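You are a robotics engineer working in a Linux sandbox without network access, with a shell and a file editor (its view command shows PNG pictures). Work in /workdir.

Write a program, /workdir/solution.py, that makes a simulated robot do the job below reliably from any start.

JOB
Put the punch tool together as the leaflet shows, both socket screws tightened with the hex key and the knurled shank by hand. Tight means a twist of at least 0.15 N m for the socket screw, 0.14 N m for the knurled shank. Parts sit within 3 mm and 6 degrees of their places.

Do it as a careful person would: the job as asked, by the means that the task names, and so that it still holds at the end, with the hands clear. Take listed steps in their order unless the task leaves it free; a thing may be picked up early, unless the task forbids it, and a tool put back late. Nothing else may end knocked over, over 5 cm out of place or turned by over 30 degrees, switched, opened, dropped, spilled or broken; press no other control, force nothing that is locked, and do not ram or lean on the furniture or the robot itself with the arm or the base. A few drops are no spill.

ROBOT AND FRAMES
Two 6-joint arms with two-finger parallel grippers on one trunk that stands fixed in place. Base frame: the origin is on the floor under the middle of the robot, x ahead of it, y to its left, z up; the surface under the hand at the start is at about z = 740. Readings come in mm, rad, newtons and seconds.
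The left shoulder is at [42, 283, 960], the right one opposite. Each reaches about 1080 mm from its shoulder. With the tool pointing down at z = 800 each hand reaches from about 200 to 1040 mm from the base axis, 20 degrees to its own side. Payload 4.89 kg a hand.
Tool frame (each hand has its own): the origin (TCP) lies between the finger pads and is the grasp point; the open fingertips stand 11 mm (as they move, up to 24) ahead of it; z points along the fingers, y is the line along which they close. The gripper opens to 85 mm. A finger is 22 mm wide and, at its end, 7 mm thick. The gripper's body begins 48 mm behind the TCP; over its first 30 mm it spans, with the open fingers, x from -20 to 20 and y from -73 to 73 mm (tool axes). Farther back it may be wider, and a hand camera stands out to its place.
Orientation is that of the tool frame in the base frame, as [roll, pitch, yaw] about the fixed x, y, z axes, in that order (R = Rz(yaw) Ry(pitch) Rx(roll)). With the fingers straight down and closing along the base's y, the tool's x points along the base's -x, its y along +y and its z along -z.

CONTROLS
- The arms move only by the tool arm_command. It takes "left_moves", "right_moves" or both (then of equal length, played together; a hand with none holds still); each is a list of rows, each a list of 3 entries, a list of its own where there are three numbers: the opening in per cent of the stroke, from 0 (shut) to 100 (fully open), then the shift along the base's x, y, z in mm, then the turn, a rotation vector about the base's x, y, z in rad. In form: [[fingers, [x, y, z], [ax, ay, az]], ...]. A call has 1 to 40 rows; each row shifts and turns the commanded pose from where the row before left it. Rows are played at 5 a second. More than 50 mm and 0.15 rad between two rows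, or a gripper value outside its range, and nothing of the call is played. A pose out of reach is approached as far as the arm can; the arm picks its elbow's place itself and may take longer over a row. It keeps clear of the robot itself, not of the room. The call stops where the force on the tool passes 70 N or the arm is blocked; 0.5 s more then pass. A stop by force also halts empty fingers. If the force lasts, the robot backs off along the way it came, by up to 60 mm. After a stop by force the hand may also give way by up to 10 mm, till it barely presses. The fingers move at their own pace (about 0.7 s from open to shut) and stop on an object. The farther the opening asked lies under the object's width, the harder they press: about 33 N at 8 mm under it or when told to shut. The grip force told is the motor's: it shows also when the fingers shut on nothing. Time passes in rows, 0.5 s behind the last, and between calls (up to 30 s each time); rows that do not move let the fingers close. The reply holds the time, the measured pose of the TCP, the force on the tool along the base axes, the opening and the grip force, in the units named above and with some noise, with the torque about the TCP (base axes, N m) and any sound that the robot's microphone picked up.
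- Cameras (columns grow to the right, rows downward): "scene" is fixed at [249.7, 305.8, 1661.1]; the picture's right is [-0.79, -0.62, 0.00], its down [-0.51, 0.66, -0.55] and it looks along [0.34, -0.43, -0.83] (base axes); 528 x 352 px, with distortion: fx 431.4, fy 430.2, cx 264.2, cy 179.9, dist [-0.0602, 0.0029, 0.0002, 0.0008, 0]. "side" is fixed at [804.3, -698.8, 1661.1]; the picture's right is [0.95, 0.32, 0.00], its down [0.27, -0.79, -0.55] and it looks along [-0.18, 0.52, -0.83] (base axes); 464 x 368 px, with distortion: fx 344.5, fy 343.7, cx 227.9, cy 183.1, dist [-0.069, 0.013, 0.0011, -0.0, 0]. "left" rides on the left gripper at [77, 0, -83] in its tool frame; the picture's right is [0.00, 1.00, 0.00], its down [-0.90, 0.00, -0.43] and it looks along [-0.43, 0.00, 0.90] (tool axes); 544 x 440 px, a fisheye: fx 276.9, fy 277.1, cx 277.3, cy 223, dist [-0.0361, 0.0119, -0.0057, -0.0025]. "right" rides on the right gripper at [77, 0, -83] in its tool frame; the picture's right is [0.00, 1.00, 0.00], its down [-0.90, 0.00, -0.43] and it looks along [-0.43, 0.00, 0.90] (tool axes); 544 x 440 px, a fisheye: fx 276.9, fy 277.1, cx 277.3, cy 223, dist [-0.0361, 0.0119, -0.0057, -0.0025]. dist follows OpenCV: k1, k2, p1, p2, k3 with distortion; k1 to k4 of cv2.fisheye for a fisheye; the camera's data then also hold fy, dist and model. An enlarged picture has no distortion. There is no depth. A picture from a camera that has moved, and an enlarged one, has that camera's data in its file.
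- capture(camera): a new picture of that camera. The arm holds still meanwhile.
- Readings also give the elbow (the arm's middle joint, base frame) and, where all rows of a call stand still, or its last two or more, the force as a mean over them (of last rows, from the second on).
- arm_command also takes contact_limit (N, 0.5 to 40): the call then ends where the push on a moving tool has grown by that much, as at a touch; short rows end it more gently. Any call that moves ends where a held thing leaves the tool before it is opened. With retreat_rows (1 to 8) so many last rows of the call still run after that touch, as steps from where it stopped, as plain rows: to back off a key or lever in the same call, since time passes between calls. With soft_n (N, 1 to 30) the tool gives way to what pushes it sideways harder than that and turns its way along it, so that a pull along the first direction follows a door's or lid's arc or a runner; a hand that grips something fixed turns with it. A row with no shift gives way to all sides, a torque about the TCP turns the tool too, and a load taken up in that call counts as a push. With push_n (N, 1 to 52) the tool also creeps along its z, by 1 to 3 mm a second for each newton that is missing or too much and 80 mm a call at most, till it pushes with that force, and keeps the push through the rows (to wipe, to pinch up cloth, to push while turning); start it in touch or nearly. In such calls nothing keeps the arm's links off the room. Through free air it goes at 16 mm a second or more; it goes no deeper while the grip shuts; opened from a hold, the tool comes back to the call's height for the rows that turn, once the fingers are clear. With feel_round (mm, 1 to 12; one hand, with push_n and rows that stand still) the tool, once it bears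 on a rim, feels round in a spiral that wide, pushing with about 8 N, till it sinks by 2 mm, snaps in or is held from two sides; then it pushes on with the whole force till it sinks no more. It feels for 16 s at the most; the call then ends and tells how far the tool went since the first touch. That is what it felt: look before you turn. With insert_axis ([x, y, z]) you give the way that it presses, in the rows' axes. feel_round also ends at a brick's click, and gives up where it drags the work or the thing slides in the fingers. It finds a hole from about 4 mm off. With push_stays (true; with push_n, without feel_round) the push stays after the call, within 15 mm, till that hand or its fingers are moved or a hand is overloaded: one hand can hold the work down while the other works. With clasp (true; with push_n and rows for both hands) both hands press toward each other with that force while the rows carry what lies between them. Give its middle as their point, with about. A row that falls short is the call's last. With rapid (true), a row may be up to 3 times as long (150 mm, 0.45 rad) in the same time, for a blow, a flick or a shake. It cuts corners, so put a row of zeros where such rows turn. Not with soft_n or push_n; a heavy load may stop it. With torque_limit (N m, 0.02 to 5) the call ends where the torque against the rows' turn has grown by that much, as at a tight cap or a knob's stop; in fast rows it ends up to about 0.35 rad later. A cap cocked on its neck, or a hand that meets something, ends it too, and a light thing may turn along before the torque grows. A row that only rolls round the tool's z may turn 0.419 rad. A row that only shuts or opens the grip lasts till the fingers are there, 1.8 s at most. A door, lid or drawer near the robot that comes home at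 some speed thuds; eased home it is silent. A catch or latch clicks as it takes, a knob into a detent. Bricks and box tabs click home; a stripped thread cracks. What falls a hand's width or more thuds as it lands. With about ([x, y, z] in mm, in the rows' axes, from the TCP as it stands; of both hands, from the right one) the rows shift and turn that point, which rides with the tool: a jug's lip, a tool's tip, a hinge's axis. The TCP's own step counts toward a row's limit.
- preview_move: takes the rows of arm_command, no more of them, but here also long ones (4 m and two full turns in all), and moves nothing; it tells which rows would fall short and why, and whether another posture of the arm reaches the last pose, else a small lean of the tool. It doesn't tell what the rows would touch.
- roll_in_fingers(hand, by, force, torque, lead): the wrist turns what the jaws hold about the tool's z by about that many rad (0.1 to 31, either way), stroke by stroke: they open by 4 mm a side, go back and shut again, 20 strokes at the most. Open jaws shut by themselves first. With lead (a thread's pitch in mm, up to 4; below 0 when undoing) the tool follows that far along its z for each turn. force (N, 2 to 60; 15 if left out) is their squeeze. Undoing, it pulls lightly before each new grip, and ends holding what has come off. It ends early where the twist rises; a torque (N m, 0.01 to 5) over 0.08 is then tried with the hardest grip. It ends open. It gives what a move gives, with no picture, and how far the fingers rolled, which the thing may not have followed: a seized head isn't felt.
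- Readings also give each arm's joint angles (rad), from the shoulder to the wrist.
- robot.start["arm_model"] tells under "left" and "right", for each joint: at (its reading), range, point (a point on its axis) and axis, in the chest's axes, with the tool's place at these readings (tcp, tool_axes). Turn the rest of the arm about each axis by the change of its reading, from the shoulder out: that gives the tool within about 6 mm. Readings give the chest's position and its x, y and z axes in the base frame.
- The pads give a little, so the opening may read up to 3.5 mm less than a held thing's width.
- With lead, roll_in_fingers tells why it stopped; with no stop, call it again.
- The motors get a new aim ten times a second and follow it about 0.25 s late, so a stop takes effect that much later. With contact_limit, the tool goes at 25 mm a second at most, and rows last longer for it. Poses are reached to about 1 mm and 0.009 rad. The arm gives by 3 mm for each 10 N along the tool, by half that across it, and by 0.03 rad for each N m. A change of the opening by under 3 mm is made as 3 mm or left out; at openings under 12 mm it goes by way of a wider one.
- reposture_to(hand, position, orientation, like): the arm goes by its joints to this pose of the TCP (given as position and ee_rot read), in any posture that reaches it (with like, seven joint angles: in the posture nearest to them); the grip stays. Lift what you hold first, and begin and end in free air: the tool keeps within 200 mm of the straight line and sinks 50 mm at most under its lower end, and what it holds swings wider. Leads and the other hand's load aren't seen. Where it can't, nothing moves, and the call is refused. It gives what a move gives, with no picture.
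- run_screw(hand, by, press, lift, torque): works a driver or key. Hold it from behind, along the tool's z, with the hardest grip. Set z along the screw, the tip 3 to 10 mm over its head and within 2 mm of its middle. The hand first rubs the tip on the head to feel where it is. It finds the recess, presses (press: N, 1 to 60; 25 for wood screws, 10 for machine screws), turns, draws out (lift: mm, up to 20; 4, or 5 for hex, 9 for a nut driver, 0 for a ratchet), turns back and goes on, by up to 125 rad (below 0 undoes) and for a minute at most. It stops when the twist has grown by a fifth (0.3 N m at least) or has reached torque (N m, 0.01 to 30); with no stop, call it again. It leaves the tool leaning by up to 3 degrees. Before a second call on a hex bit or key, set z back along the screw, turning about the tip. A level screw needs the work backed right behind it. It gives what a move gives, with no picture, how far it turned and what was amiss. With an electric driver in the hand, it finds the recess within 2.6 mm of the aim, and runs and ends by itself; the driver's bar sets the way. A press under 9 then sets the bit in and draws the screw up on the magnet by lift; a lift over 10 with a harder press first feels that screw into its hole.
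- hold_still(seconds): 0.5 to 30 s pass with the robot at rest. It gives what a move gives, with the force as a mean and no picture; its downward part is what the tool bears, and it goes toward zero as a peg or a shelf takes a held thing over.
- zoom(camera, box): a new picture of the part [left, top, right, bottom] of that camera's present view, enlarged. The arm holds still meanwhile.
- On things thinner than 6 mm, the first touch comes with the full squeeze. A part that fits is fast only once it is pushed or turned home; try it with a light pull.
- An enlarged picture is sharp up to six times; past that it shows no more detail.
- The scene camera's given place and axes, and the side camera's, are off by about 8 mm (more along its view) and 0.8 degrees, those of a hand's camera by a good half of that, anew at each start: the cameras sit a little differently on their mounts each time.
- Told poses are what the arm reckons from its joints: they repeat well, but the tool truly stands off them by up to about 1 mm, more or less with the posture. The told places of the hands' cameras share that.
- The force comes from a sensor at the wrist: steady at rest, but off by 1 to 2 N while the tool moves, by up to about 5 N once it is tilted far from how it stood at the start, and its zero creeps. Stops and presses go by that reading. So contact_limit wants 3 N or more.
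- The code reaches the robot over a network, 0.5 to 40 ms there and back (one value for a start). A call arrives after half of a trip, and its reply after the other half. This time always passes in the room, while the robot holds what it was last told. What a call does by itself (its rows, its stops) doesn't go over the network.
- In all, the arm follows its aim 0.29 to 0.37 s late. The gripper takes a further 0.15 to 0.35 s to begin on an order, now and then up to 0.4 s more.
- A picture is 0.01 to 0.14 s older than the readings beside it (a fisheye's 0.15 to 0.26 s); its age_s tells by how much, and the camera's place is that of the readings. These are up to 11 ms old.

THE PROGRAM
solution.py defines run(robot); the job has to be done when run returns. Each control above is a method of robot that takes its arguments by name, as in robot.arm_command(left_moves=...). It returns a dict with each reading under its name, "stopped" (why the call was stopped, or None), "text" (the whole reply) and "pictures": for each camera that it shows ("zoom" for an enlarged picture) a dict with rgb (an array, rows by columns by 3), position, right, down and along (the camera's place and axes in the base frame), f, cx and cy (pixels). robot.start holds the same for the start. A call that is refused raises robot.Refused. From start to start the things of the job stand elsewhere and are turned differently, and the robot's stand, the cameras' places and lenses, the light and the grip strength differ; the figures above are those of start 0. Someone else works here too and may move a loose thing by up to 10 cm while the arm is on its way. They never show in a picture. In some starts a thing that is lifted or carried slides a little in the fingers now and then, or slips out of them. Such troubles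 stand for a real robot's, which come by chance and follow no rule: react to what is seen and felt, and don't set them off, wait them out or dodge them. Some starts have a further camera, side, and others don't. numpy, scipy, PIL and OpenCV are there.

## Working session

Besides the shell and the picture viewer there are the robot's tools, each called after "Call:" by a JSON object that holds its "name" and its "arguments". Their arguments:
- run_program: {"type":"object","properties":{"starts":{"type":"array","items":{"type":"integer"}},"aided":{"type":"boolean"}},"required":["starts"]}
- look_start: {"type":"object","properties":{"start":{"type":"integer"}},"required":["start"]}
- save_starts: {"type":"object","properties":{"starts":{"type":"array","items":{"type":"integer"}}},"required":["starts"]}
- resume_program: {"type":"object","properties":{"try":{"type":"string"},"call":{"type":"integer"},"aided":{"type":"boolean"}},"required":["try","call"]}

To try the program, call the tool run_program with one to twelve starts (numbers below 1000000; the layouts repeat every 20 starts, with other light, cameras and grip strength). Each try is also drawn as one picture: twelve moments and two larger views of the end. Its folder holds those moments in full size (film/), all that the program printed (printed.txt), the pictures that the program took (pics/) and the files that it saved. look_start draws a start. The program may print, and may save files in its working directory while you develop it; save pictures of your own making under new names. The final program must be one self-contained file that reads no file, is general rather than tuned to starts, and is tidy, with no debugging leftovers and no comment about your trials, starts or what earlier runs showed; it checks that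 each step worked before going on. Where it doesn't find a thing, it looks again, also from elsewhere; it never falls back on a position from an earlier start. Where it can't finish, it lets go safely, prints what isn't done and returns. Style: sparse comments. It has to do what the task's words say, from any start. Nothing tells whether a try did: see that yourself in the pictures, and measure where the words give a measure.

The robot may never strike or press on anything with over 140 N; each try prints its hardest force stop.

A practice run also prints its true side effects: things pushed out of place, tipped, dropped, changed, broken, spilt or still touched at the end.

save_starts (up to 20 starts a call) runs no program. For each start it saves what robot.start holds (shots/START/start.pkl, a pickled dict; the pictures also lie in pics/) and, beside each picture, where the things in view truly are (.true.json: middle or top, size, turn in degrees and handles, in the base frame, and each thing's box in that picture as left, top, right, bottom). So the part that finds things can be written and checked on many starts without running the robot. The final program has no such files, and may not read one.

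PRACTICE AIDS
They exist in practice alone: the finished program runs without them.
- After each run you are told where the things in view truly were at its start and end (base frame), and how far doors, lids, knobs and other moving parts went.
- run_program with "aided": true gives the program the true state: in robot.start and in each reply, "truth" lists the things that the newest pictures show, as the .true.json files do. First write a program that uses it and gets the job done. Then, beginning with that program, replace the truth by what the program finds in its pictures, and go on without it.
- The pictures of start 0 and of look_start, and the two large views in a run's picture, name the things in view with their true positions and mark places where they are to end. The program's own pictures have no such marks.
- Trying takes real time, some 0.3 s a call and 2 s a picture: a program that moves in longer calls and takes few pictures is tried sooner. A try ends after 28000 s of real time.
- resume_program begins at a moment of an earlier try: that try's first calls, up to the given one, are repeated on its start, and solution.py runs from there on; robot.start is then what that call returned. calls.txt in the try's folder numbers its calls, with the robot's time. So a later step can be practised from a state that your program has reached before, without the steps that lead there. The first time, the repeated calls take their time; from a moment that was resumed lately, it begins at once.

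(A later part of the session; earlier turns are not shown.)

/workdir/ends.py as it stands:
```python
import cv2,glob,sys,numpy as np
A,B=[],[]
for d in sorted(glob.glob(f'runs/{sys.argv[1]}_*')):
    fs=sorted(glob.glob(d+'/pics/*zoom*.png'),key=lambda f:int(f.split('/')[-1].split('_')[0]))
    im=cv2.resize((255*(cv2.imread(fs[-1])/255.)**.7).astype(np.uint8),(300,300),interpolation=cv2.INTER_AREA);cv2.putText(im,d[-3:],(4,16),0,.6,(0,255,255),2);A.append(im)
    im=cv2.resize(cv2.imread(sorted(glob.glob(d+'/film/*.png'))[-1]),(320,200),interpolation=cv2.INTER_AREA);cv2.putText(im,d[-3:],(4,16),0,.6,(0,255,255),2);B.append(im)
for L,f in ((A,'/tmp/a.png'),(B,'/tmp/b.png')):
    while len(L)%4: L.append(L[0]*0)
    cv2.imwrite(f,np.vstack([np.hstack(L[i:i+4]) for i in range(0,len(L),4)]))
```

Call:
{"name": "run_program", "arguments": {"starts": [203,205,207,209,211,213,215,217,200,202,208,219]}}

```text
start 203: the program ran to its end; ended at 1630 s after 742 calls; force stops 0; side effects: none; picture: runs/033_start203/film.png
truly, at the start (base frame, mm): stripper plate middle [485.0, -54.0, 749.0], turned 118.0 degrees; punch bar middle [702.0, -381.0, 766.0], turned -87.0 degrees; head plate middle [762.0, -380.0, 769.0], turned -90.0 degrees; guide pillar middle [715.0, 240.0, 809.0], turned -90.0 degrees; dowel pin middle [665.0, 240.0, 773.0], turned -90.0 degrees; die button middle [507.0, -399.0, 752.0], turned -174.0 degrees; die spring middle [441.0, -321.0, 760.0], turned -25.0 degrees; guide bush middle [416.0, -432.0, 752.0], turned 86.0 degrees; round punch middle [750.0, 158.0, 765.0], turned -117.0 degrees; guide pillar middle [715.0, 190.0, 809.0], turned -90.0 degrees; dowel pin middle [665.0, 190.0, 773.0], turned -90.0 degrees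; die button middle [419.0, -206.0, 752.0], turned -101.0 degrees; die spring middle [751.0, -138.0, 760.0], turned 77.0 degrees; guide bush middle [595.0, -510.0, 752.0], turned 140.0 degrees; round punch middle [732.0, 24.0, 765.0], turned -170.0 degrees; socket screw middle [717.0, 91.0, 772.0], turned -138.0 degrees
truly, at the end (base frame, mm): stripper plate middle [612.0, -100.0, 777.0], turned -90.0 degrees; punch bar middle [599.0, -100.0, 819.0], turned 89.0 degrees; head plate middle [600.0, -100.0, 842.0], turned -91.0 degrees; guide pillar middle [601.0, -18.0, 800.0], turned -125.0 degrees; dowel pin middle [627.0, -52.0, 773.0], turned -144.0 degrees; die button middle [600.0, -148.0, 766.0], turned -141.0 degrees; die spring middle [599.0, -182.0, 788.0], turned 6.0 degrees; guide bush middle [601.0, -18.0, 821.0], turned 113.0 degrees; round punch middle [600.0, -52.0, 808.0], turned -164.0 degrees; guide pillar middle [598.0, -182.0, 800.0], turned 168.0 degrees; die button middle [600.0, -52.0, 766.0], turned 9.0 degrees; die spring middle [600.0, -18.0, 788.0], turned 104.0 degrees; guide bush middle [598.0, -182.0, 821.0], turned 167.0 degrees; round punch middle [598.0, -148.0, 808.0], turned 146.0 degrees; socket screw middle [628.0, -82.0, 777.0], turned 20.0 degrees; knurled shank middle [600.0, -100.0, 859.0], turned -151.0 degrees
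Trying again: the die button slipped out of the fingers.
The punch tool is put together.

start 205: the program ran to its end; ended at 1608 s after 776 calls; force stops 0; side effects: none; picture: runs/033_start205/film.png
truly, at the start (base frame, mm): stripper plate middle [303.0, 5.0, 749.0], turned -127.0 degrees; punch bar middle [648.0, -430.0, 766.0], turned -90.0 degrees; head plate middle [712.0, -430.0, 769.0], turned -90.0 degrees; guide pillar middle [665.0, 190.0, 809.0], turned -90.0 degrees; dowel pin middle [615.0, 190.0, 773.0], turned -90.0 degrees; die button middle [643.0, -133.0, 752.0], turned 94.0 degrees; die spring middle [483.0, 3.0, 760.0], turned 115.0 degrees; guide bush middle [334.0, -208.0, 752.0], turned -161.0 degrees; round punch middle [706.0, 56.0, 765.0], turned -80.0 degrees; guide pillar middle [665.0, 140.0, 809.0], turned -90.0 degrees; dowel pin middle [615.0, 140.0, 773.0], turned -90.0 degrees; die button middle [715.0, -215.0, 752.0], turned -168.0 degrees; die spring middle [401.0, -159.0, 760.0], turned 173.0 degrees; guide bush middle [492.0, -374.0, 752.0], turned -87.0 degrees; round punch middle [702.0, 26.0, 765.0], turned -105.0 degrees; socket screw middle [615.0, 90.0, 771.0], turned -90.0 degrees
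truly, at the end (base frame, mm): stripper plate middle [564.0, -149.0, 777.0], turned -90.0 degrees; punch bar middle [550.0, -150.0, 819.0], turned -91.0 degrees; head plate middle [550.0, -150.0, 842.0], turned 89.0 degrees; guide pillar middle [549.0, -232.0, 800.0], turned 168.0 degrees; die button middle [551.0, -198.0, 766.0], turned 123.0 degrees; die spring middle [549.0, -232.0, 788.0], turned 84.0 degrees; guide bush middle [548.0, -232.0, 821.0], turned -135.0 degrees; round punch middle [550.0, -197.0, 808.0], turned -169.0 degrees; guide pillar middle [551.0, -68.0, 800.0], turned -125.0 degrees; die button middle [551.0, -102.0, 766.0], turned -130.0 degrees; die spring middle [551.0, -68.0, 788.0], turned -159.0 degrees; guide bush middle [552.0, -68.0, 821.0], turned -55.0 degrees; round punch middle [551.0, -102.0, 808.0], turned -148.0 degrees; socket screw middle [579.0, -168.0, 777.0], turned -132.0 degrees; socket screw middle [579.0, -132.0, 777.0], turned 107.0 degrees; knurled shank middle [550.0, -150.0, 859.0], turned -139.0 degrees
Trying again: the guide bush slipped out of the fingers.
Trying again: the head plate slipped out of the fingers.
The punch tool is put together.

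start 207: the program ran to its end; ended at 1700 s after 777 calls; force stops 0; side effects: none; picture: runs/033_start207/film.png
truly, at the start (base frame, mm): stripper plate middle [458.0, 190.0, 749.0], turned 162.0 degrees; punch bar middle [708.0, -333.0, 766.0], turned -89.0 degrees; head plate middle [762.0, -330.0, 769.0], turned -90.0 degrees; guide pillar middle [715.0, 290.0, 809.0], turned -90.0 degrees; dowel pin middle [665.0, 290.0, 773.0], turned -90.0 degrees; die button middle [435.0, -244.0, 752.0], turned 62.0 degrees; die spring middle [786.0, -128.0, 760.0], turned 32.0 degrees; guide bush middle [908.0, -326.0, 752.0], turned 8.0 degrees; round punch middle [788.0, 208.0, 765.0], turned 161.0 degrees; guide pillar middle [715.0, 240.0, 809.0], turned -90.0 degrees; dowel pin middle [665.0, 240.0, 773.0], turned -90.0 degrees; die button middle [693.0, -461.0, 752.0], turned 157.0 degrees; die spring middle [739.0, -469.0, 760.0], turned 52.0 degrees; guide bush middle [507.0, -398.0, 752.0], turned -2.0 degrees; round punch middle [809.0, 170.0, 765.0], turned 67.0 degrees; socket screw middle [623.0, 212.0, 745.0], turned 177.0 degrees
truly, at the end (base frame, mm): stripper plate middle [613.0, -50.0, 777.0], turned -90.0 degrees; punch bar middle [600.0, -51.0, 819.0], turned 89.0 degrees; head plate middle [600.0, -51.0, 842.0], turned 90.0 degrees; guide pillar middle [599.0, -133.0, 800.0], turned -57.0 degrees; dowel pin middle [628.0, -2.0, 773.0], turned -120.0 degrees; die button middle [600.0, -98.0, 766.0], turned 98.0 degrees; die spring middle [599.0, -132.0, 788.0], turned 49.0 degrees; guide bush middle [601.0, 32.0, 821.0], turned 6.0 degrees; round punch middle [600.0, -98.0, 808.0], turned 117.0 degrees;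 guide pillar middle [600.0, 32.0, 800.0], turned -175.0 degrees; dowel pin middle [628.0, -98.0, 773.0], turned -122.0 degrees; die button middle [600.0, -2.0, 766.0], turned 143.0 degrees; die spring middle [601.0, 32.0, 788.0], turned 85.0 degrees; guide bush middle [599.0, -133.0, 821.0], turned 28.0 degrees; round punch middle [600.0, -3.0, 808.0], turned 33.0 degrees; socket screw middle [628.0, -68.0, 777.0], turned 122.0 degrees
Trying again: the guide pillar slipped out of the fingers.
Trying again: the guide bush slipped out of the fingers.
Trying again: the round punch slipped out of the fingers.
The punch tool is put together.

start 209: the program ran to its end; ended at 1563 s after 724 calls; force stops 0; side effects: none; picture: runs/033_start209/film.png
truly, at the start (base frame, mm): stripper plate middle [446.0, 93.0, 749.0], turned -164.0 degrees; punch bar middle [698.0, -380.0, 766.0], turned -90.0 degrees; head plate middle [752.0, -382.0, 769.0], turned -86.0 degrees; guide pillar middle [715.0, 240.0, 809.0], turned -90.0 degrees; dowel pin middle [665.0, 240.0, 773.0], turned -90.0 degrees; die button middle [745.0, -153.0, 752.0], turned 127.0 degrees; die spring middle [563.0, -335.0, 760.0], turned 144.0 degrees; guide bush middle [534.0, -264.0, 752.0], turned -158.0 degrees; round punch middle [756.0, 161.0, 765.0], turned 114.0 degrees; guide pillar middle [715.0, 190.0, 809.0], turned -90.0 degrees; dowel pin middle [665.0, 190.0, 773.0], turned -90.0 degrees; die button middle [774.0, -34.0, 752.0], turned -95.0 degrees; die spring middle [818.0, -178.0, 760.0], turned 134.0 degrees; guide bush middle [483.0, -482.0, 752.0], turned 16.0 degrees; round punch middle [795.0, 8.0, 765.0], turned 143.0 degrees; socket screw middle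 [665.0, 140.0, 771.0], turned -90.0 degrees
truly, at the end (base frame, mm): stripper plate middle [613.0, -100.0, 777.0], turned -90.0 degrees; punch bar middle [600.0, -100.0, 820.0], turned 89.0 degrees; head plate middle [600.0, -100.0, 843.0], turned 89.0 degrees; guide pillar middle [601.0, -18.0, 800.0], turned -122.0 degrees; dowel pin middle [628.0, -52.0, 773.0], turned -121.0 degrees; die button middle [601.0, -148.0, 766.0], turned 154.0 degrees; die spring middle [599.0, -182.0, 788.0], turned 173.0 degrees; guide bush middle [602.0, -18.0, 821.0], turned -127.0 degrees; round punch middle [600.0, -52.0, 809.0], turned 69.0 degrees; guide pillar middle [599.0, -182.0, 800.0], turned 167.0 degrees; dowel pin middle [628.0, -148.0, 773.0], turned -120.0 degrees; die button middle [600.0, -52.0, 766.0], turned 173.0 degrees; die spring middle [601.0, -18.0, 788.0], turned 162.0 degrees; guide bush middle [598.0, -182.0, 821.0], turned 44.0 degrees; socket screw middle [628.0, -82.0, 777.0], turned -176.0 degrees; knurled shank middle [600.0, -100.0, 860.0], turned -161.0 degrees
The punch tool is put together.

start 211: the program ran to its end; ended at 1558 s after 719 calls; force stops 0; side effects: none; picture: runs/033_start211/film.png
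truly, at the start (base frame, mm): stripper plate middle [523.0, 243.0, 749.0], turned -136.0 degrees; punch bar middle [716.0, -330.0, 766.0], turned -90.0 degrees; head plate middle [762.0, -330.0, 769.0], turned -90.0 degrees; guide pillar middle [715.0, 290.0, 809.0], turned -90.0 degrees; dowel pin middle [665.0, 290.0, 773.0], turned -90.0 degrees; die button middle [733.0, -12.0, 752.0], turned -119.0 degrees; die spring middle [789.0, -19.0, 760.0], turned 147.0 degrees; guide bush middle [740.0, -82.0, 752.0], turned -175.0 degrees; round punch middle [754.0, 240.0, 765.0], turned 107.0 degrees; guide pillar middle [715.0, 240.0, 809.0], turned -90.0 degrees; dowel pin middle [665.0, 240.0, 773.0], turned -90.0 degrees; die button middle [538.0, -335.0, 752.0], turned -173.0 degrees; die spring middle [799.0, -174.0, 760.0], turned 21.0 degrees; guide bush middle [609.0, -350.0, 752.0], turned 154.0 degrees; round punch middle [775.0, 197.0, 765.0], turned 171.0 degrees; socket screw middle [611.0, 247.0, 745.0], turned 178.0 degrees
truly, at the end (base frame, mm): stripper plate middle [613.0, -50.0, 777.0], turned -90.0 degrees; punch bar middle [600.0, -51.0, 819.0], turned 89.0 degrees; head plate middle [599.0, -50.0, 842.0], turned -91.0 degrees; guide pillar middle [599.0, -132.0, 800.0], turned 168.0 degrees; dowel pin middle [628.0, -2.0, 773.0], turned -122.0 degrees; die button middle [600.0, -3.0, 766.0], turned -142.0 degrees; die spring middle [600.0, 31.0, 788.0], turned 116.0 degrees; guide bush middle [601.0, 31.0, 821.0], turned -149.0 degrees; round punch middle [600.0, -2.0, 808.0], turned 59.0 degrees; guide pillar middle [600.0, 31.0, 800.0], turned -121.0 degrees; die button middle [600.0, -98.0, 766.0], turned -144.0 degrees; die spring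 middle [599.0, -132.0, 788.0], turned 50.0 degrees; guide bush middle [598.0, -132.0, 821.0], turned -179.0 degrees; round punch middle [599.0, -98.0, 808.0], turned 123.0 degrees; socket screw middle [628.0, -68.0, 777.0], turned 136.0 degrees; socket screw middle [628.0, -32.0, 777.0], turned 177.0 degrees
The punch tool is put together.

start 213: the program ran to its end; ended at 1408 s after 662 calls; force stops 0; side effects: none; picture: runs/033_start213/film.png
truly, at the start (base frame, mm): stripper plate middle [616.0, 193.0, 749.0], turned -116.0 degrees; punch bar middle [748.0, -280.0, 766.0], turned -90.0 degrees; head plate middle [808.0, -280.0, 769.0], turned -94.0 degrees; guide pillar middle [765.0, 340.0, 809.0], turned -90.0 degrees; dowel pin middle [715.0, 340.0, 773.0], turned -90.0 degrees; die button middle [741.0, -130.0, 752.0], turned 163.0 degrees; die spring middle [516.0, -70.0, 760.0], turned 138.0 degrees; guide bush middle [659.0, -233.0, 752.0], turned 171.0 degrees; round punch middle [841.0, 229.0, 765.0], turned 59.0 degrees; guide pillar middle [765.0, 290.0, 809.0], turned -90.0 degrees; dowel pin middle [715.0, 290.0, 773.0], turned -90.0 degrees; die button middle [759.0, -424.0, 752.0], turned 66.0 degrees; die spring middle [573.0, -323.0, 760.0], turned -113.0 degrees; guide bush middle [633.0, -160.0, 752.0], turned -151.0 degrees; round punch middle [753.0, 91.0, 765.0], turned 57.0 degrees; socket screw middle [715.0, 240.0, 771.0], turned -90.0 degrees
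truly, at the end (base frame, mm): stripper plate middle [663.0, 0.0, 777.0], turned -90.0 degrees; punch bar middle [650.0, 0.0, 819.0], turned -91.0 degrees; head plate middle [650.0, -1.0, 842.0], turned -91.0 degrees; guide pillar middle [651.0, 82.0, 800.0], turned -125.0 degrees; dowel pin middle [678.0, 48.0, 773.0], turned -121.0 degrees; die button middle [650.0, -48.0, 766.0], turned -174.0 degrees; die spring middle [651.0, 82.0, 788.0], turned 166.0 degrees; guide bush middle [649.0, -82.0, 821.0], turned -160.0 degrees; round punch middle [651.0, 48.0, 808.0], turned 11.0 degrees; guide pillar middle [649.0, -83.0, 800.0], turned -178.0 degrees; dowel pin middle [678.0, -48.0, 773.0], turned -121.0 degrees; die button middle [650.0, 48.0, 766.0], turned 98.0 degrees; die spring middle [650.0, -82.0, 788.0], turned -83.0 degrees; guide bush middle [652.0, 81.0, 821.0], turned -153.0 degrees; round punch middle [649.0, -48.0, 808.0], turned 12.0 degrees; socket screw middle [678.0, -18.0, 777.0], turned -149.0 degrees
The punch tool is put together.

start 215: the program ran to its end; ended at 1505 s after 711 calls; force stops 0; side effects: none; picture: runs/033_start215/film.png
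truly, at the start (base frame, mm): stripper plate middle [332.0, -80.0, 749.0], turned -21.0 degrees; punch bar middle [648.0, -430.0, 766.0], turned -90.0 degrees; head plate middle [712.0, -430.0, 769.0], turned -90.0 degrees; guide pillar middle [665.0, 190.0, 809.0], turned -90.0 degrees; dowel pin middle [615.0, 190.0, 773.0], turned -90.0 degrees; die button middle [506.0, -449.0, 752.0], turned -117.0 degrees; die spring middle [667.0, -125.0, 760.0], turned 177.0 degrees; guide bush middle [877.0, -390.0, 752.0], turned -42.0 degrees; round punch middle [741.0, 68.0, 765.0], turned -91.0 degrees; guide pillar middle [665.0, 140.0, 809.0], turned -90.0 degrees; dowel pin middle [615.0, 140.0, 773.0], turned -90.0 degrees; die button middle [705.0, -210.0, 752.0], turned -64.0 degrees; die spring middle [528.0, -500.0, 760.0], turned -78.0 degrees; guide bush middle [416.0, -561.0, 752.0], turned 103.0 degrees; round punch middle [698.0, -41.0, 765.0], turned -143.0 degrees; socket screw middle [615.0, 90.0, 771.0], turned -90.0 degrees
truly, at the end (base frame, mm): stripper plate middle [563.0, -150.0, 777.0], turned -90.0 degrees; punch bar middle [550.0, -150.0, 819.0], turned 89.0 degrees; head plate middle [549.0, -150.0, 843.0], turned 89.0 degrees; guide pillar middle [549.0, -232.0, 800.0], turned 168.0 degrees; die button middle [551.0, -198.0, 766.0], turned -38.0 degrees; die spring middle [549.0, -232.0, 788.0], turned -155.0 degrees; guide bush middle [551.0, -68.0, 821.0], turned -88.0 degrees; round punch middle [549.0, -198.0, 808.0], turned -147.0 degrees; guide pillar middle [551.0, -68.0, 800.0], turned -125.0 degrees; dowel pin middle [578.0, -102.0, 773.0], turned -118.0 degrees; die button middle [550.0, -102.0, 766.0], turned -38.0 degrees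; die spring middle [550.0, -68.0, 788.0], turned -46.0 degrees; guide bush middle [548.0, -232.0, 821.0], turned 133.0 degrees; round punch middle [551.0, -102.0, 808.0], turned 168.0 degrees; socket screw middle [578.0, -168.0, 777.0], turned -153.0 degrees; socket screw middle [578.0, -132.0, 777.0], turned 116.0 degrees
The punch tool is put together.

start 217: the program ran to its end; ended at 1571 s after 750 calls; force stops 0; side effects: none; picture: runs/033_start217/film.png
truly, at the start (base frame, mm): stripper plate middle [417.0, 11.0, 749.0], turned 67.0 degrees; punch bar middle [657.0, -379.0, 766.0], turned -86.0 degrees; head plate middle [712.0, -380.0, 769.0], turned -90.0 degrees; guide pillar middle [665.0, 240.0, 809.0], turned -90.0 degrees; dowel pin middle [615.0, 240.0, 773.0], turned -90.0 degrees; die button middle [466.0, -521.0, 752.0], turned 0.0 degrees; die spring middle [644.0, -223.0, 760.0], turned 147.0 degrees; guide bush middle [472.0, -380.0, 752.0], turned -136.0 degrees; round punch middle [734.0, 184.0, 765.0], turned 2.0 degrees; guide pillar middle [665.0, 190.0, 809.0], turned -90.0 degrees; dowel pin middle [615.0, 190.0, 773.0], turned -90.0 degrees; die button middle [394.0, -101.0, 752.0], turned -72.0 degrees; die spring middle [641.0, -46.0, 760.0], turned 133.0 degrees; guide bush middle [457.0, -126.0, 752.0], turned -47.0 degrees; round punch middle [695.0, 68.0, 765.0], turned -137.0 degrees; socket screw middle [584.0, 141.0, 745.0], turned -4.0 degrees
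truly, at the end (base frame, mm): stripper plate middle [563.0, -100.0, 777.0], turned -90.0 degrees; punch bar middle [550.0, -100.0, 820.0], turned 89.0 degrees; head plate middle [550.0, -101.0, 844.0], turned 89.0 degrees; guide pillar middle [549.0, -183.0, 800.0], turned 168.0 degrees; dowel pin middle [578.0, -52.0, 773.0], turned -121.0 degrees; die button middle [550.0, -148.0, 766.0], turned 30.0 degrees; die spring middle [549.0, -183.0, 789.0], turned 161.0 degrees; guide bush middle [552.0, -18.0, 821.0], turned -107.0 degrees; round punch middle [549.0, -148.0, 809.0], turned -42.0 degrees; guide pillar middle [551.0, -18.0, 800.0], turned -124.0 degrees; die button middle [550.0, -52.0, 766.0], turned -38.0 degrees; die spring middle [551.0, -19.0, 788.0], turned 83.0 degrees; guide bush middle [548.0, -183.0, 821.0], turned -19.0 degrees; round punch middle [551.0, -52.0, 810.0], turned 164.0 degrees; socket screw middle [578.0, -82.0, 777.0], turned 166.0 degrees; socket screw middle [578.0, -118.0, 777.0], turned 152.0 degrees
The punch tool is put together.

start 200: the program ran to its end; ended at 1627 s after 770 calls; force stops 0; side effects: none; picture: runs/033_start200/film.png
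truly, at the start (base frame, mm): stripper plate middle [845.0, 180.0, 749.0], turned 64.0 degrees; punch bar middle [701.0, -429.0, 766.0], turned -87.0 degrees; head plate middle [762.0, -430.0, 769.0], turned -90.0 degrees; guide pillar middle [715.0, 190.0, 809.0], turned -90.0 degrees; dowel pin middle [665.0, 190.0, 773.0], turned -90.0 degrees; die button middle [461.0, -83.0, 752.0], turned 170.0 degrees; die spring middle [400.0, -408.0, 760.0], turned 86.0 degrees; guide bush middle [758.0, -243.0, 752.0], turned -33.0 degrees; round punch middle [750.0, -9.0, 765.0], turned -62.0 degrees; guide pillar middle [715.0, 140.0, 809.0], turned -90.0 degrees; dowel pin middle [665.0, 140.0, 773.0], turned -90.0 degrees; die button middle [586.0, -328.0, 752.0], turned -8.0 degrees; die spring middle [733.0, -176.0, 760.0], turned -19.0 degrees; guide bush middle [512.0, -476.0, 752.0], turned 11.0 degrees; round punch middle [714.0, -75.0, 765.0], turned 80.0 degrees; socket screw middle [672.0, -8.0, 752.0], turned -69.0 degrees
truly, at the end (base frame, mm): stripper plate middle [613.0, -150.0, 777.0], turned -90.0 degrees; punch bar middle [600.0, -150.0, 819.0], turned 89.0 degrees; head plate middle [600.0, -149.0, 842.0], turned 89.0 degrees; guide pillar middle [599.0, -232.0, 800.0], turned 168.0 degrees; dowel pin middle [628.0, -102.0, 773.0], turned -120.0 degrees; die button middle [601.0, -102.0, 766.0], turned -148.0 degrees; die spring middle [601.0, -67.0, 788.0], turned 114.0 degrees; guide bush middle [602.0, -68.0, 821.0], turned -5.0 degrees; round punch middle [601.0, -102.0, 808.0], turned -107.0 degrees; guide pillar middle [601.0, -68.0, 800.0], turned -124.0 degrees; dowel pin middle [628.0, -198.0, 773.0], turned -122.0 degrees; die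 button middle [601.0, -198.0, 766.0], turned 21.0 degrees; die spring middle [599.0, -232.0, 788.0], turned 6.0 degrees; guide bush middle [598.0, -232.0, 821.0], turned 40.0 degrees; round punch middle [599.0, -198.0, 808.0], turned 34.0 degrees; socket screw middle [628.0, -132.0, 777.0], turned -34.0 degrees
The punch tool is put together.

start 202: the program ran to its end; ended at 2114 s after 933 calls; force stops 0; side effects: none; picture: runs/033_start202/film.png
truly, at the start (base frame, mm): stripper plate middle [441.0, 2.0, 749.0], turned 149.0 degrees; punch bar middle [698.0, -430.0, 766.0], turned -90.0 degrees; head plate middle [753.0, -431.0, 769.0], turned -87.0 degrees; guide pillar middle [715.0, 190.0, 809.0], turned -90.0 degrees; dowel pin middle [665.0, 190.0, 773.0], turned -90.0 degrees; die button middle [595.0, -312.0, 752.0], turned 54.0 degrees; die spring middle [754.0, -145.0, 760.0], turned -45.0 degrees; guide bush middle [435.0, -414.0, 752.0], turned -83.0 degrees; round punch middle [798.0, 58.0, 765.0], turned 42.0 degrees; guide pillar middle [715.0, 140.0, 809.0], turned -90.0 degrees; dowel pin middle [665.0, 140.0, 773.0], turned -90.0 degrees; die button middle [561.0, -433.0, 752.0], turned 85.0 degrees; die spring middle [702.0, -197.0, 760.0], turned -47.0 degrees; guide bush middle [465.0, -178.0, 752.0], turned 18.0 degrees; round punch middle [798.0, -46.0, 765.0], turned 146.0 degrees; socket screw middle [670.0, 7.0, 757.0], turned -125.0 degrees
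truly, at the end (base frame, mm): stripper plate middle [613.0, -150.0, 777.0], turned -90.0 degrees; punch bar middle [600.0, -150.0, 819.0], turned 89.0 degrees; head plate middle [600.0, -151.0, 843.0], turned 89.0 degrees; guide pillar middle [599.0, -233.0, 800.0], turned -102.0 degrees; dowel pin middle [628.0, -198.0, 773.0], turned -121.0 degrees; die button middle [600.0, -102.0, 766.0], turned 85.0 degrees; die spring middle [599.0, -232.0, 788.0], turned -15.0 degrees; guide bush middle [602.0, -69.0, 821.0], turned -54.0 degrees; round punch middle [601.0, -102.0, 808.0], turned 147.0 degrees; guide pillar middle [601.0, -69.0, 800.0], turned 114.0 degrees; dowel pin middle [628.0, -102.0, 773.0], turned -121.0 degrees; die button middle [601.0, -199.0, 766.0], turned 115.0 degrees; die spring middle [601.0, -69.0, 788.0], turned 51.0 degrees; guide bush middle [599.0, -233.0, 821.0], turned 46.0 degrees; round punch middle [599.0, -198.0, 808.0], turned -100.0 degrees; socket screw middle [628.0, -132.0, 777.0], turned -175.0 degrees
Trying again: the socket screw slipped out of the fingers.
Trying again: the guide pillar slipped out of the fingers.
Trying again: the die spring slipped out of the fingers.
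Trying again: the round punch slipped out of the fingers.
The punch tool is put together.

start 208: the program ran to its end; ended at 1763 s after 811 calls; force stops 0; side effects: none; picture: runs/033_start208/film.png
truly, at the start (base frame, mm): stripper plate middle [681.0, -90.0, 749.0], turned -107.0 degrees; punch bar middle [648.0, -280.0, 766.0], turned -90.0 degrees; head plate middle [699.0, -280.0, 769.0], turned -92.0 degrees; guide pillar middle [665.0, 340.0, 809.0], turned -90.0 degrees; dowel pin middle [615.0, 340.0, 773.0], turned -90.0 degrees; die button middle [715.0, 14.0, 752.0], turned 136.0 degrees; die spring middle [472.0, -350.0, 760.0], turned 94.0 degrees; guide bush middle [397.0, 3.0, 752.0], turned -176.0 degrees; round punch middle [760.0, 266.0, 765.0], turned 138.0 degrees; guide pillar middle [665.0, 290.0, 809.0], turned -90.0 degrees; dowel pin middle [615.0, 290.0, 773.0], turned -90.0 degrees; die button middle [545.0, 145.0, 752.0], turned 158.0 degrees; die spring middle [561.0, -291.0, 760.0], turned -92.0 degrees; guide bush middle [783.0, -262.0, 752.0], turned 51.0 degrees; round punch middle [748.0, 220.0, 765.0], turned -74.0 degrees; socket screw middle [705.0, 267.0, 745.0], turned 115.0 degrees
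truly, at the end (base frame, mm): stripper plate middle [563.0, -1.0, 777.0], turned -90.0 degrees; punch bar middle [550.0, -1.0, 819.0], turned 89.0 degrees; head plate middle [550.0, -1.0, 843.0], turned -91.0 degrees; guide pillar middle [551.0, 81.0, 800.0], turned -123.0 degrees; dowel pin middle [578.0, 48.0, 773.0], turned -119.0 degrees; die button middle [551.0, 48.0, 766.0], turned 164.0 degrees; die spring middle [550.0, 81.0, 788.0], turned 125.0 degrees; guide bush middle [551.0, 81.0, 821.0], turned -145.0 degrees; round punch middle [549.0, -49.0, 808.0], turned 109.0 degrees; guide pillar middle [549.0, -83.0, 800.0], turned 168.0 degrees; dowel pin middle [578.0, -48.0, 773.0], turned -119.0 degrees; die button middle [550.0, -48.0, 766.0], turned 128.0 degrees; die spring middle [550.0, -83.0, 788.0], turned -63.0 degrees; guide bush middle [549.0, -83.0, 821.0], turned 6.0 degrees; round punch middle [551.0, 47.0, 809.0], turned -105.0 degrees; socket screw middle [578.0, 18.0, 777.0], turned -177.0 degrees
The punch tool is put together.

start 219: the program ran to its end; ended at 1608 s after 741 calls; force stops 0; side effects: none; picture: runs/033_start219/film.png
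truly, at the start (base frame, mm): stripper plate middle [480.0, 41.0, 749.0], turned 115.0 degrees; punch bar middle [698.0, -330.0, 766.0], turned -90.0 degrees; head plate middle [762.0, -330.0, 769.0], turned -90.0 degrees; guide pillar middle [715.0, 290.0, 809.0], turned -90.0 degrees; dowel pin middle [665.0, 290.0, 773.0], turned -90.0 degrees; die button middle [697.0, -34.0, 752.0], turned 141.0 degrees; die spring middle [602.0, 139.0, 760.0], turned -8.0 degrees; guide bush middle [696.0, -476.0, 752.0], turned 161.0 degrees; round punch middle [784.0, 174.0, 765.0], turned -47.0 degrees; guide pillar middle [715.0, 240.0, 809.0], turned -90.0 degrees; dowel pin middle [665.0, 240.0, 773.0], turned -90.0 degrees; die button middle [622.0, -254.0, 752.0], turned 130.0 degrees; die spring middle [579.0, -347.0, 760.0], turned 117.0 degrees; guide bush middle [770.0, -128.0, 752.0], turned -83.0 degrees; round punch middle [697.0, 66.0, 746.0], turned 16.0 degrees; socket screw middle [632.0, 198.0, 745.0], turned 165.0 degrees
truly, at the end (base frame, mm): stripper plate middle [613.0, -51.0, 777.0], turned -90.0 degrees; punch bar middle [600.0, -51.0, 819.0], turned 91.0 degrees; head plate middle [600.0, -52.0, 843.0], turned 92.0 degrees; guide pillar middle [601.0, -133.0, 800.0], turned 169.0 degrees; dowel pin middle [628.0, -3.0, 773.0], turned -122.0 degrees; die button middle [600.0, -3.0, 766.0], turned 169.0 degrees; die spring middle [601.0, -134.0, 788.0], turned -67.0 degrees; round punch middle [600.0, -99.0, 808.0], turned -92.0 degrees; guide pillar middle [599.0, 31.0, 800.0], turned -123.0 degrees; dowel pin middle [628.0, -99.0, 773.0], turned -121.0 degrees; die button middle [601.0, -99.0, 766.0], turned 158.0 degrees; die spring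 middle [600.0, 31.0, 788.0], turned 143.0 degrees; guide bush middle [601.0, -134.0, 821.0], turned -51.0 degrees; round punch middle [599.0, -3.0, 808.0], turned 172.0 degrees; socket screw middle [628.0, -33.0, 777.0], turned 150.0 degrees; socket screw middle [628.0, -69.0, 777.0], turned 117.0 degrees
The punch tool is put together.
```

```bash
cd /workdir && python3 ends.py 033 && ls runs/033_start217 runs/033_start217/film && cat runs/033_start217/printed.txt && tail -30 runs/033_start217/calls.txt | cut -c1-260
```

```text
runs/033_start217:
calls.txt
film
film.png
pics
printed.txt
solution.py

runs/033_start217/film:
00_0s.png
01_47s.png
02_123s.png
03_182s.png
04_261s.png
05_364s.png
06_558s.png
07_778s.png
08_958s.png
09_1119s.png
10_1386s.png
11_1571s.png
The punch tool is put together.
721 1435.1 s zoom
722 1436.2 s arm_command
723 1437.6 s arm_command
724 1439.2 s arm_command
725 1445.6 s arm_command
726 1445.6 s zoom
727 1445.6 s zoom
728 1448.0 s arm_command
729 1448.0 s zoom
730 1448.0 s zoom
731 1450.3 s arm_command
732 1451.8 s arm_command
733 1453.0 s arm_command
734 1454.4 s arm_command
735 1455.3 s arm_command
736 1456.7 s arm_command
737 1459.9 s arm_command
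738 1459.9 s zoom
739 1462.3 s arm_command
740 1514.8 s roll_in_fingers
741 1553.1 s roll_in_fingers
742 1554.3 s arm_command
743 1555.7 s arm_command
744 1557.1 s arm_command
745 1560.2 s arm_command
746 1560.2 s zoom
747 1562.1 s arm_command
748 1563.5 s arm_command
749 1567.1 s arm_command
750 1570.6 s arm_command
```

View /tmp/a.png

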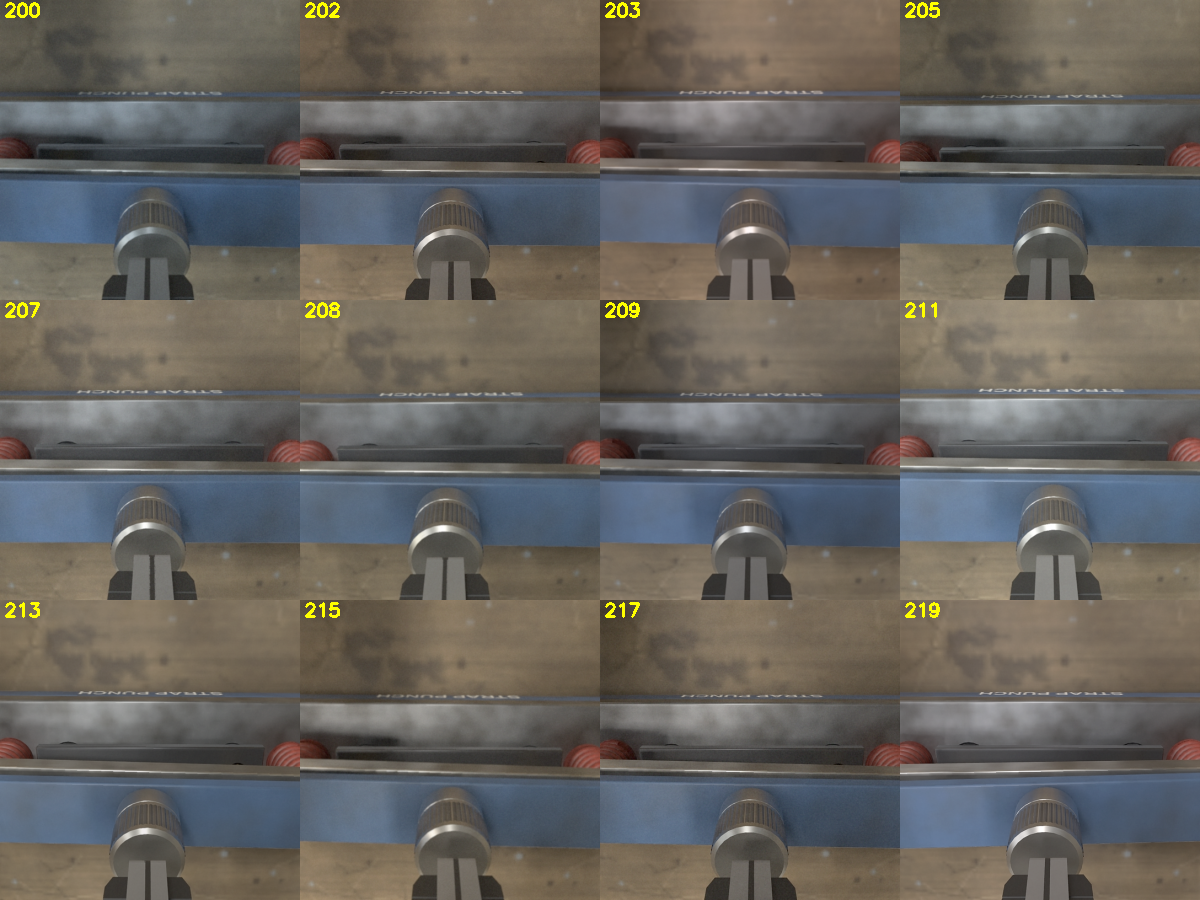

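View /tmp/b.png

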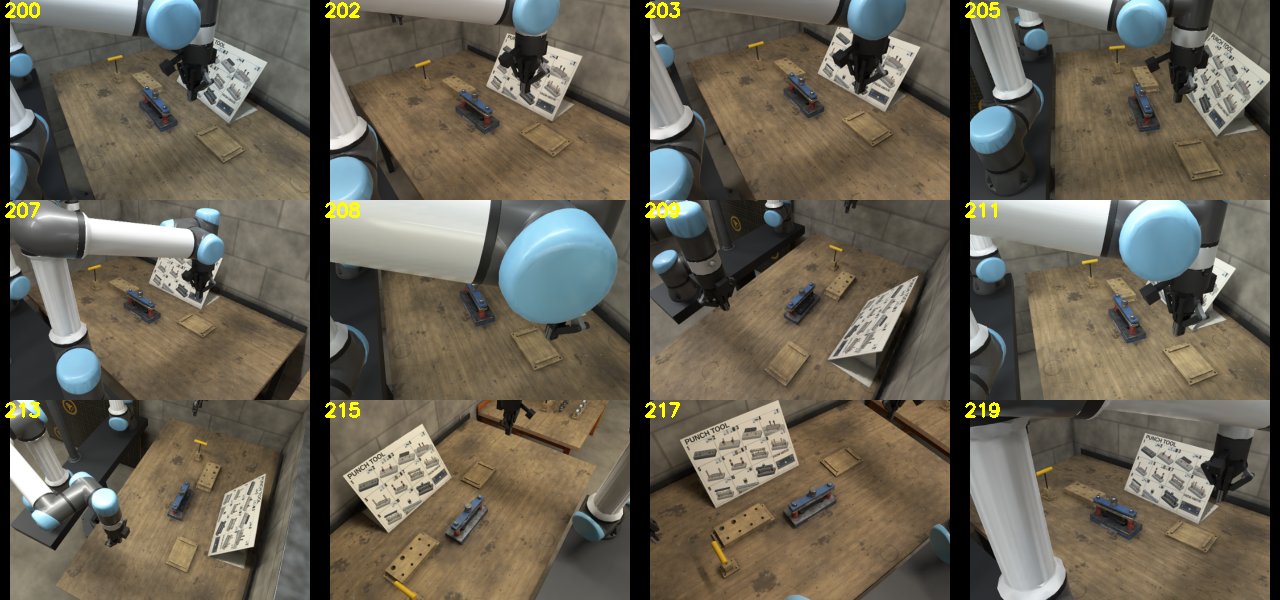

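View /workdir/runs/033_start217/film.png

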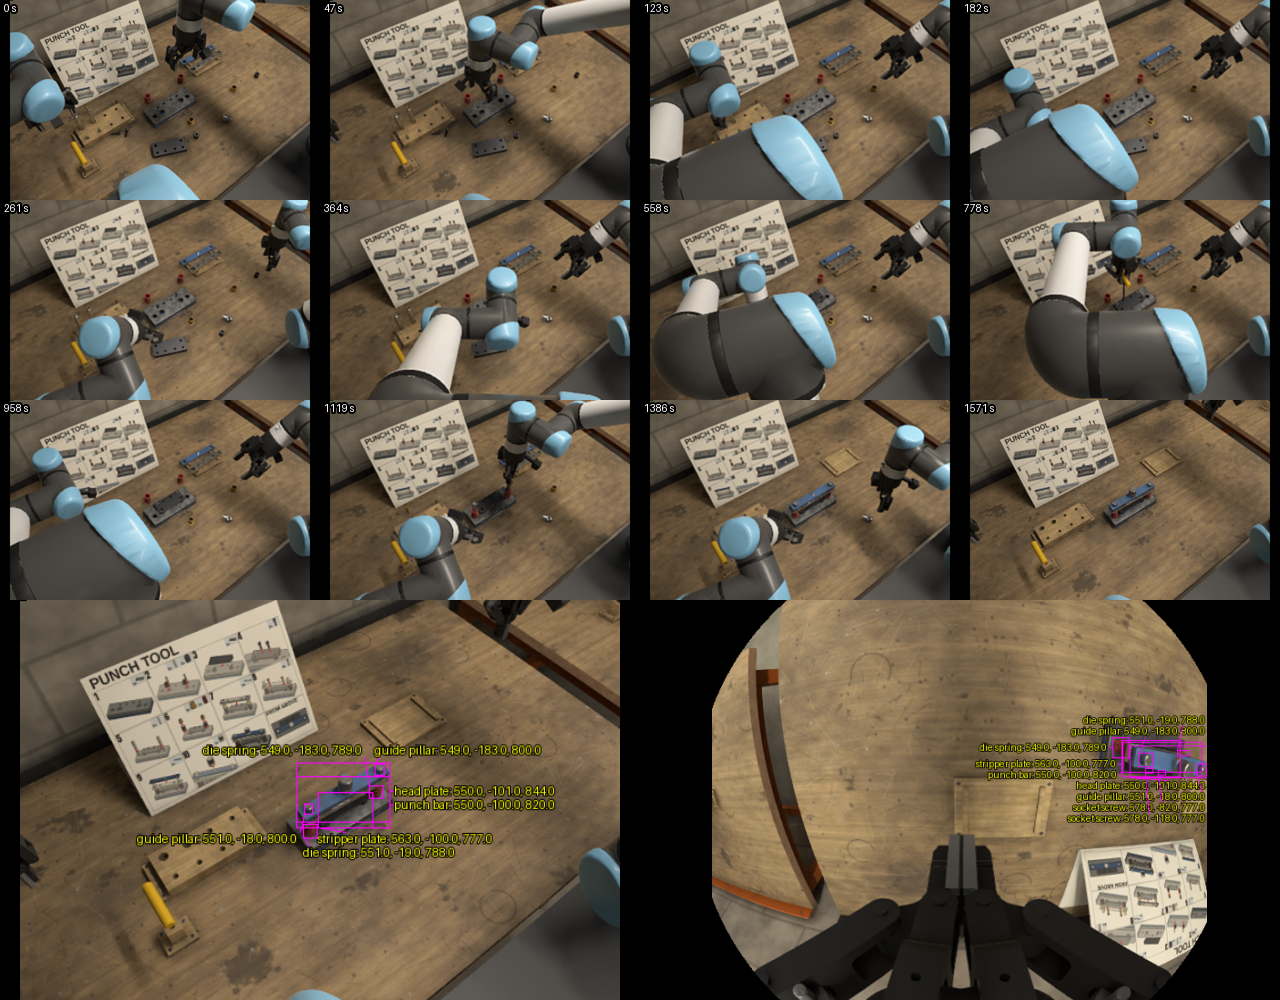

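View /workdir/runs/033_start208/film.png

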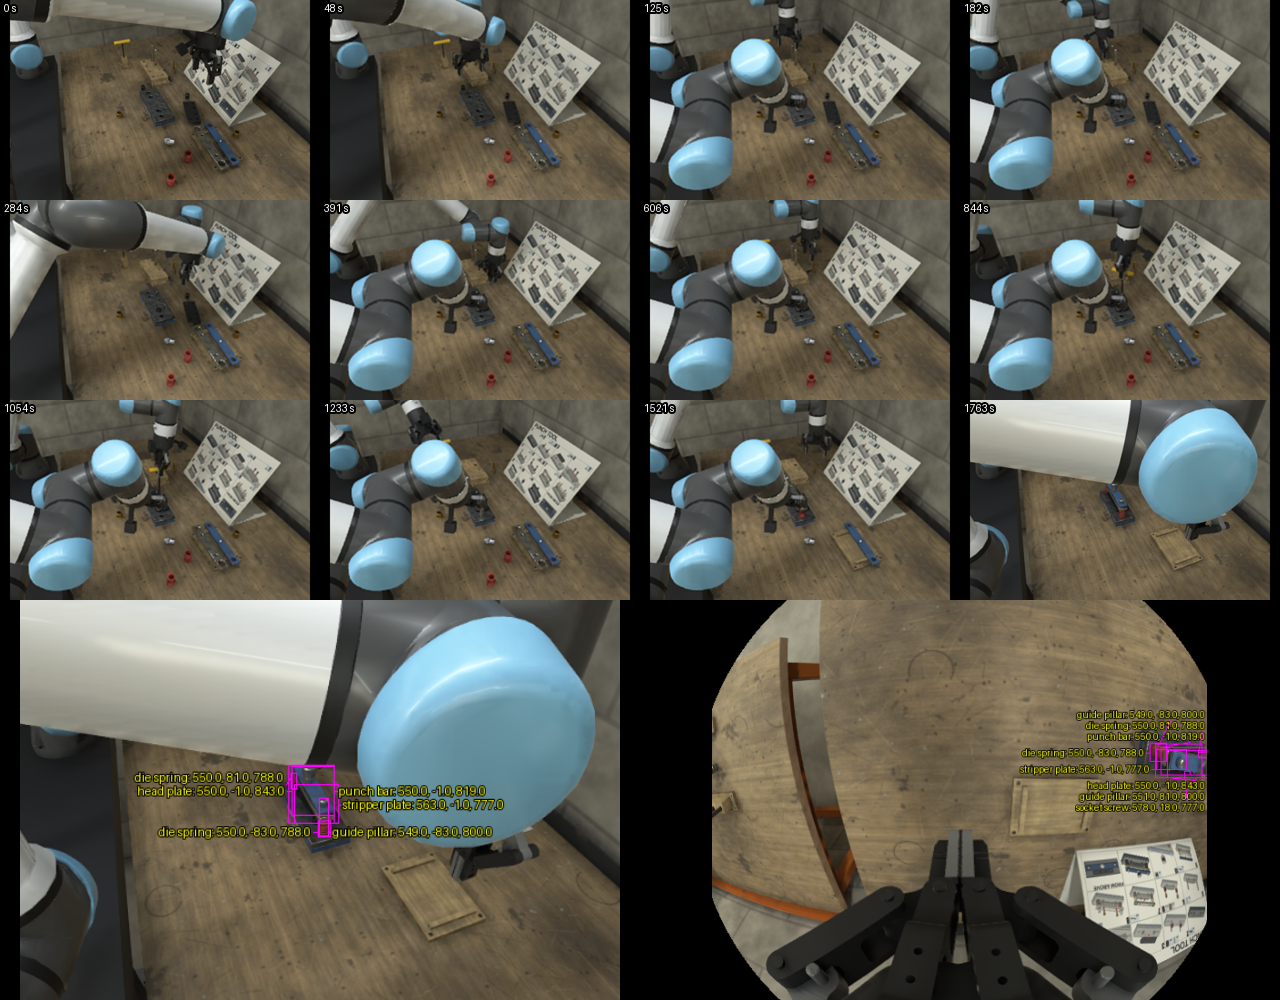

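```bash
cd /workdir && cmp solution.py runs/033_start217/solution.py && echo "same as tested"; grep -n "def " src/h_job.py
```

```text
same as tested
10:def spiral(turn):
15:def askew(hold):
23:    def __init__(self, robot):
28:    def register(self, views, point, unsure):
36:    def gauge(self, arm, mouth, screws=()):
62:    def hover(self, arm, target, height, screws=()):
73:    def lower(arm, home, short, entry):
77:        def left():
93:    def insert(self, arm, seat, entry):
117:    def check_base(self, arm, thing):
122:    def feel(self, arm, thing, height, along=0.0):
137:    def press(self, arm, thing, proud):
155:    def fell_into(self, arm, thing, entry):
164:    def take(self, shape):
168:    def put_away(self, arm):
176:    def recover(self, mishap):
193:    def persist(self, attempt, times, failure):
207:    def settle(self, arm, thing, proud):
221:    def fit(self, thing, entry):
223:        def attempt(mishap):
237:    def straighten(arm):
244:    def stroke(self, arm, screw):
273:    def tighten(self, screws):
277:        def attempt(_):
290:    def screw_on(self, shank):
296:        def attempt(_):
311:    def finish(self):
321:def run(robot):
```

```bash
cd /workdir && sed -n 205,345p src/h_job.py; grep -n -i "seat\b\|SEATS\|PLAN\|TIGHT" src/b_parts.py | head -30
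```

```text
        raise Stuck(failure)

    def settle(self, arm, thing, proud):
        """Brings a part that has entered its seat home; False if it has to be fetched anew."""
        if thing not in self.bench.fitted:
            self.bench.fitted.append(thing)
        if abs(proud) > 1.2 or thing.shape in PRESS_FITS:
            proud = self.press(arm, thing, proud)
        if abs(proud) < 2.8:
            return True
        self.bench.fitted.remove(thing)
        self.clue = thing.middle
        if proud > 0:
            self.bench.loose.append(Thing(thing.shape, raised(thing.at, proud)))
        return False

    def fit(self, thing, entry):
        """Fetches a part and puts it in this place."""
        def attempt(mishap):
            arm = self.arm_for(thing.middle)
            if thing in self.bench.fitted or isinstance(mishap, Dropped) and self.fell_into(arm, thing, entry):
                return self.settle(arm, thing, entry)
            arm = self.take(thing.shape)
            proud = self.insert(arm, thing.at, entry)
            if proud is None:
                self.set_down(arm)
                return False
            return self.settle(arm, thing, proud)

        self.persist(attempt, 10, f'the {thing.shape.name} does not sit in its place')

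    @staticmethod
    def straighten(arm):
        """With the key's tip caught in a socket, tips the hand until the key sits in it as when it was taken."""
        key = arm.load.at
        ideal = frame(arm.place, -Z, arm.tool[:3, 0]) @ KEY_GRIP
        arm.move(turned_about(apply(key, KEY_HANDLE), turn_between(arm.tool, ideal)) @ arm.aim, turn=0.04)
        arm.held.at = inv(arm.tool) @ key

    def stroke(self, arm, screw):
        """Sets the key into the screw and turns it as far as the wrist goes; True once the screw is tight."""
        head = apply(screw.at, Z * SCREW.size[2])
        seated = self.bench.base[2, 3] + SEATED_HEAD
        middle = arm.neutral(head)
        way = [plumb(pose(turn=Z * turn) @ middle, arm.held, head + 10 * Z) for turn in (0, 2.85)]
        if norm(arm.load.at[:2, 3] - head[:2]) > 20:
            self.travel(arm, way[0])
            self.watch(self.other(arm), self.bench.work)
        arm.move(*way, turn=0.28, rapid=True, rest=3)
        self.hover(arm, pose(head), 10, [screw])
        head, aside = apply(screw.at, Z * SCREW.size[2]), self.aside + spiral((self.tries - 1) % 12)
        arm.move(plumb(arm.tool, arm.held, head + 1.5 * Z + aside), step=5, rest=2)
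        zero, tip = arm.twist, (arm.load.at[:3, 3] - arm.place).tolist()
        stopped = arm.play(arm.turning(-0.14, 40), push_n=min(2 + 2 * self.tries, 8), torque_limit=TIGHT, about=tip)
        for _ in range(8 if stopped else 0):
            if arm.twist - zero < TIGHT:
                arm.play(arm.turning(-0.015, 2) + arm.still(2), push_n=6, about=tip)
        end, twist = arm.load.at[:3, 3], arm.twist - zero
        if stopped:
            arm.play(arm.turning(0.06, 1), about=tip)
        if 3.5 < head[2] - end[2] < 9 and norm((end - head)[:2]) < 3.5:
            self.tries, self.aside = 0, 0.7 * aside
            screw.at = raised(screw.at, max(end[2] + SOCKET_DEPTH, seated) - head[2])
            if not stopped:
                self.straighten(arm)
        arm.shift(Z * (head[2] + 8 - end[2]), step=5)
        return twist > 0.8 * TIGHT and end[2] < seated - 1.5

    def tighten(self, screws):
        """Tightens the screws with the hex key, and puts it back."""
        loose = list(screws)

        def attempt(_):
            arm = self.take(KEY)
            self.tries += 1
            if not loose or self.tries % 7 == 0 or askew(arm.held.at):
                return self.put_away(arm) and not loose
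            if self.stroke(arm, loose[0]):
                loose.pop(0)
            return False

        if STAND not in self.bench.fixed:
            raise Stuck('the hex key was not found in its stand')
        self.persist(attempt, 90, 'the socket screws do not get tight')

    def screw_on(self, shank):
        """Turns the shank down its stud with the fingers."""
        arm = min(self.arms, key=lambda arm: norm(arm.place - shank.middle))
        width, tips, _ = GRIPS[SHANK]
        seated = shank.at[2, 3] - SHANK_THREAD

        def attempt(_):
            tool = downward(apply(shank.at, Z * (tips + fingertip(width))))
            self.travel(arm, raised(tool, 30), width + 12)
            self.check_base(arm, shank)
            arm.move(tool, step=5, contact_limit=5)
            tight = any(arm.roll(TIGHT, SHANK_PITCH) for _ in range(3))
            self.release(arm)
            shank.at[2, 3] = seated
            home = self.feel(arm, shank, SHANK_THREAD)
            shank.at[2, 3] += arm.place[2] - home
            arm.shift(30 * Z, step=10)
            return tight and abs(shank.at[2, 3] - seated) < 2.5

        self.persist(attempt, 4, 'the knurled shank does not get tight')

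    def finish(self):
        """Lets go of whatever is held and takes the hands away."""
        for action, arm in itertools.product((self.put_away, self.set_down, self.park), self.arms):
            try:
                if arm.held or action == self.park:
                    action(arm)
            except Trouble as trouble:
                print(f'While clearing away: {trouble}.')


def run(robot):
    job, done = Job(robot), 0
    try:
        job.look_around()
        for thing, (shape, _, entry) in zip(job.bench.seats, STEPS):
            job.fit(thing, entry)
            screws = [t for t in job.bench.fitted if t.shape is SCREW]
            if shape is SCREW and len(screws) == KIT.count(SCREW):
                job.tighten(screws)
            if shape is SHANK:
                job.screw_on(thing)
            done += 1
        print('The punch tool is put together.')
    except (Trouble, Stuck) as trouble:
        print(f'Stopped: {trouble}. Not done: {", ".join(shape.name for shape, _, _ in STEPS[done:])}.')
    job.finish()
```

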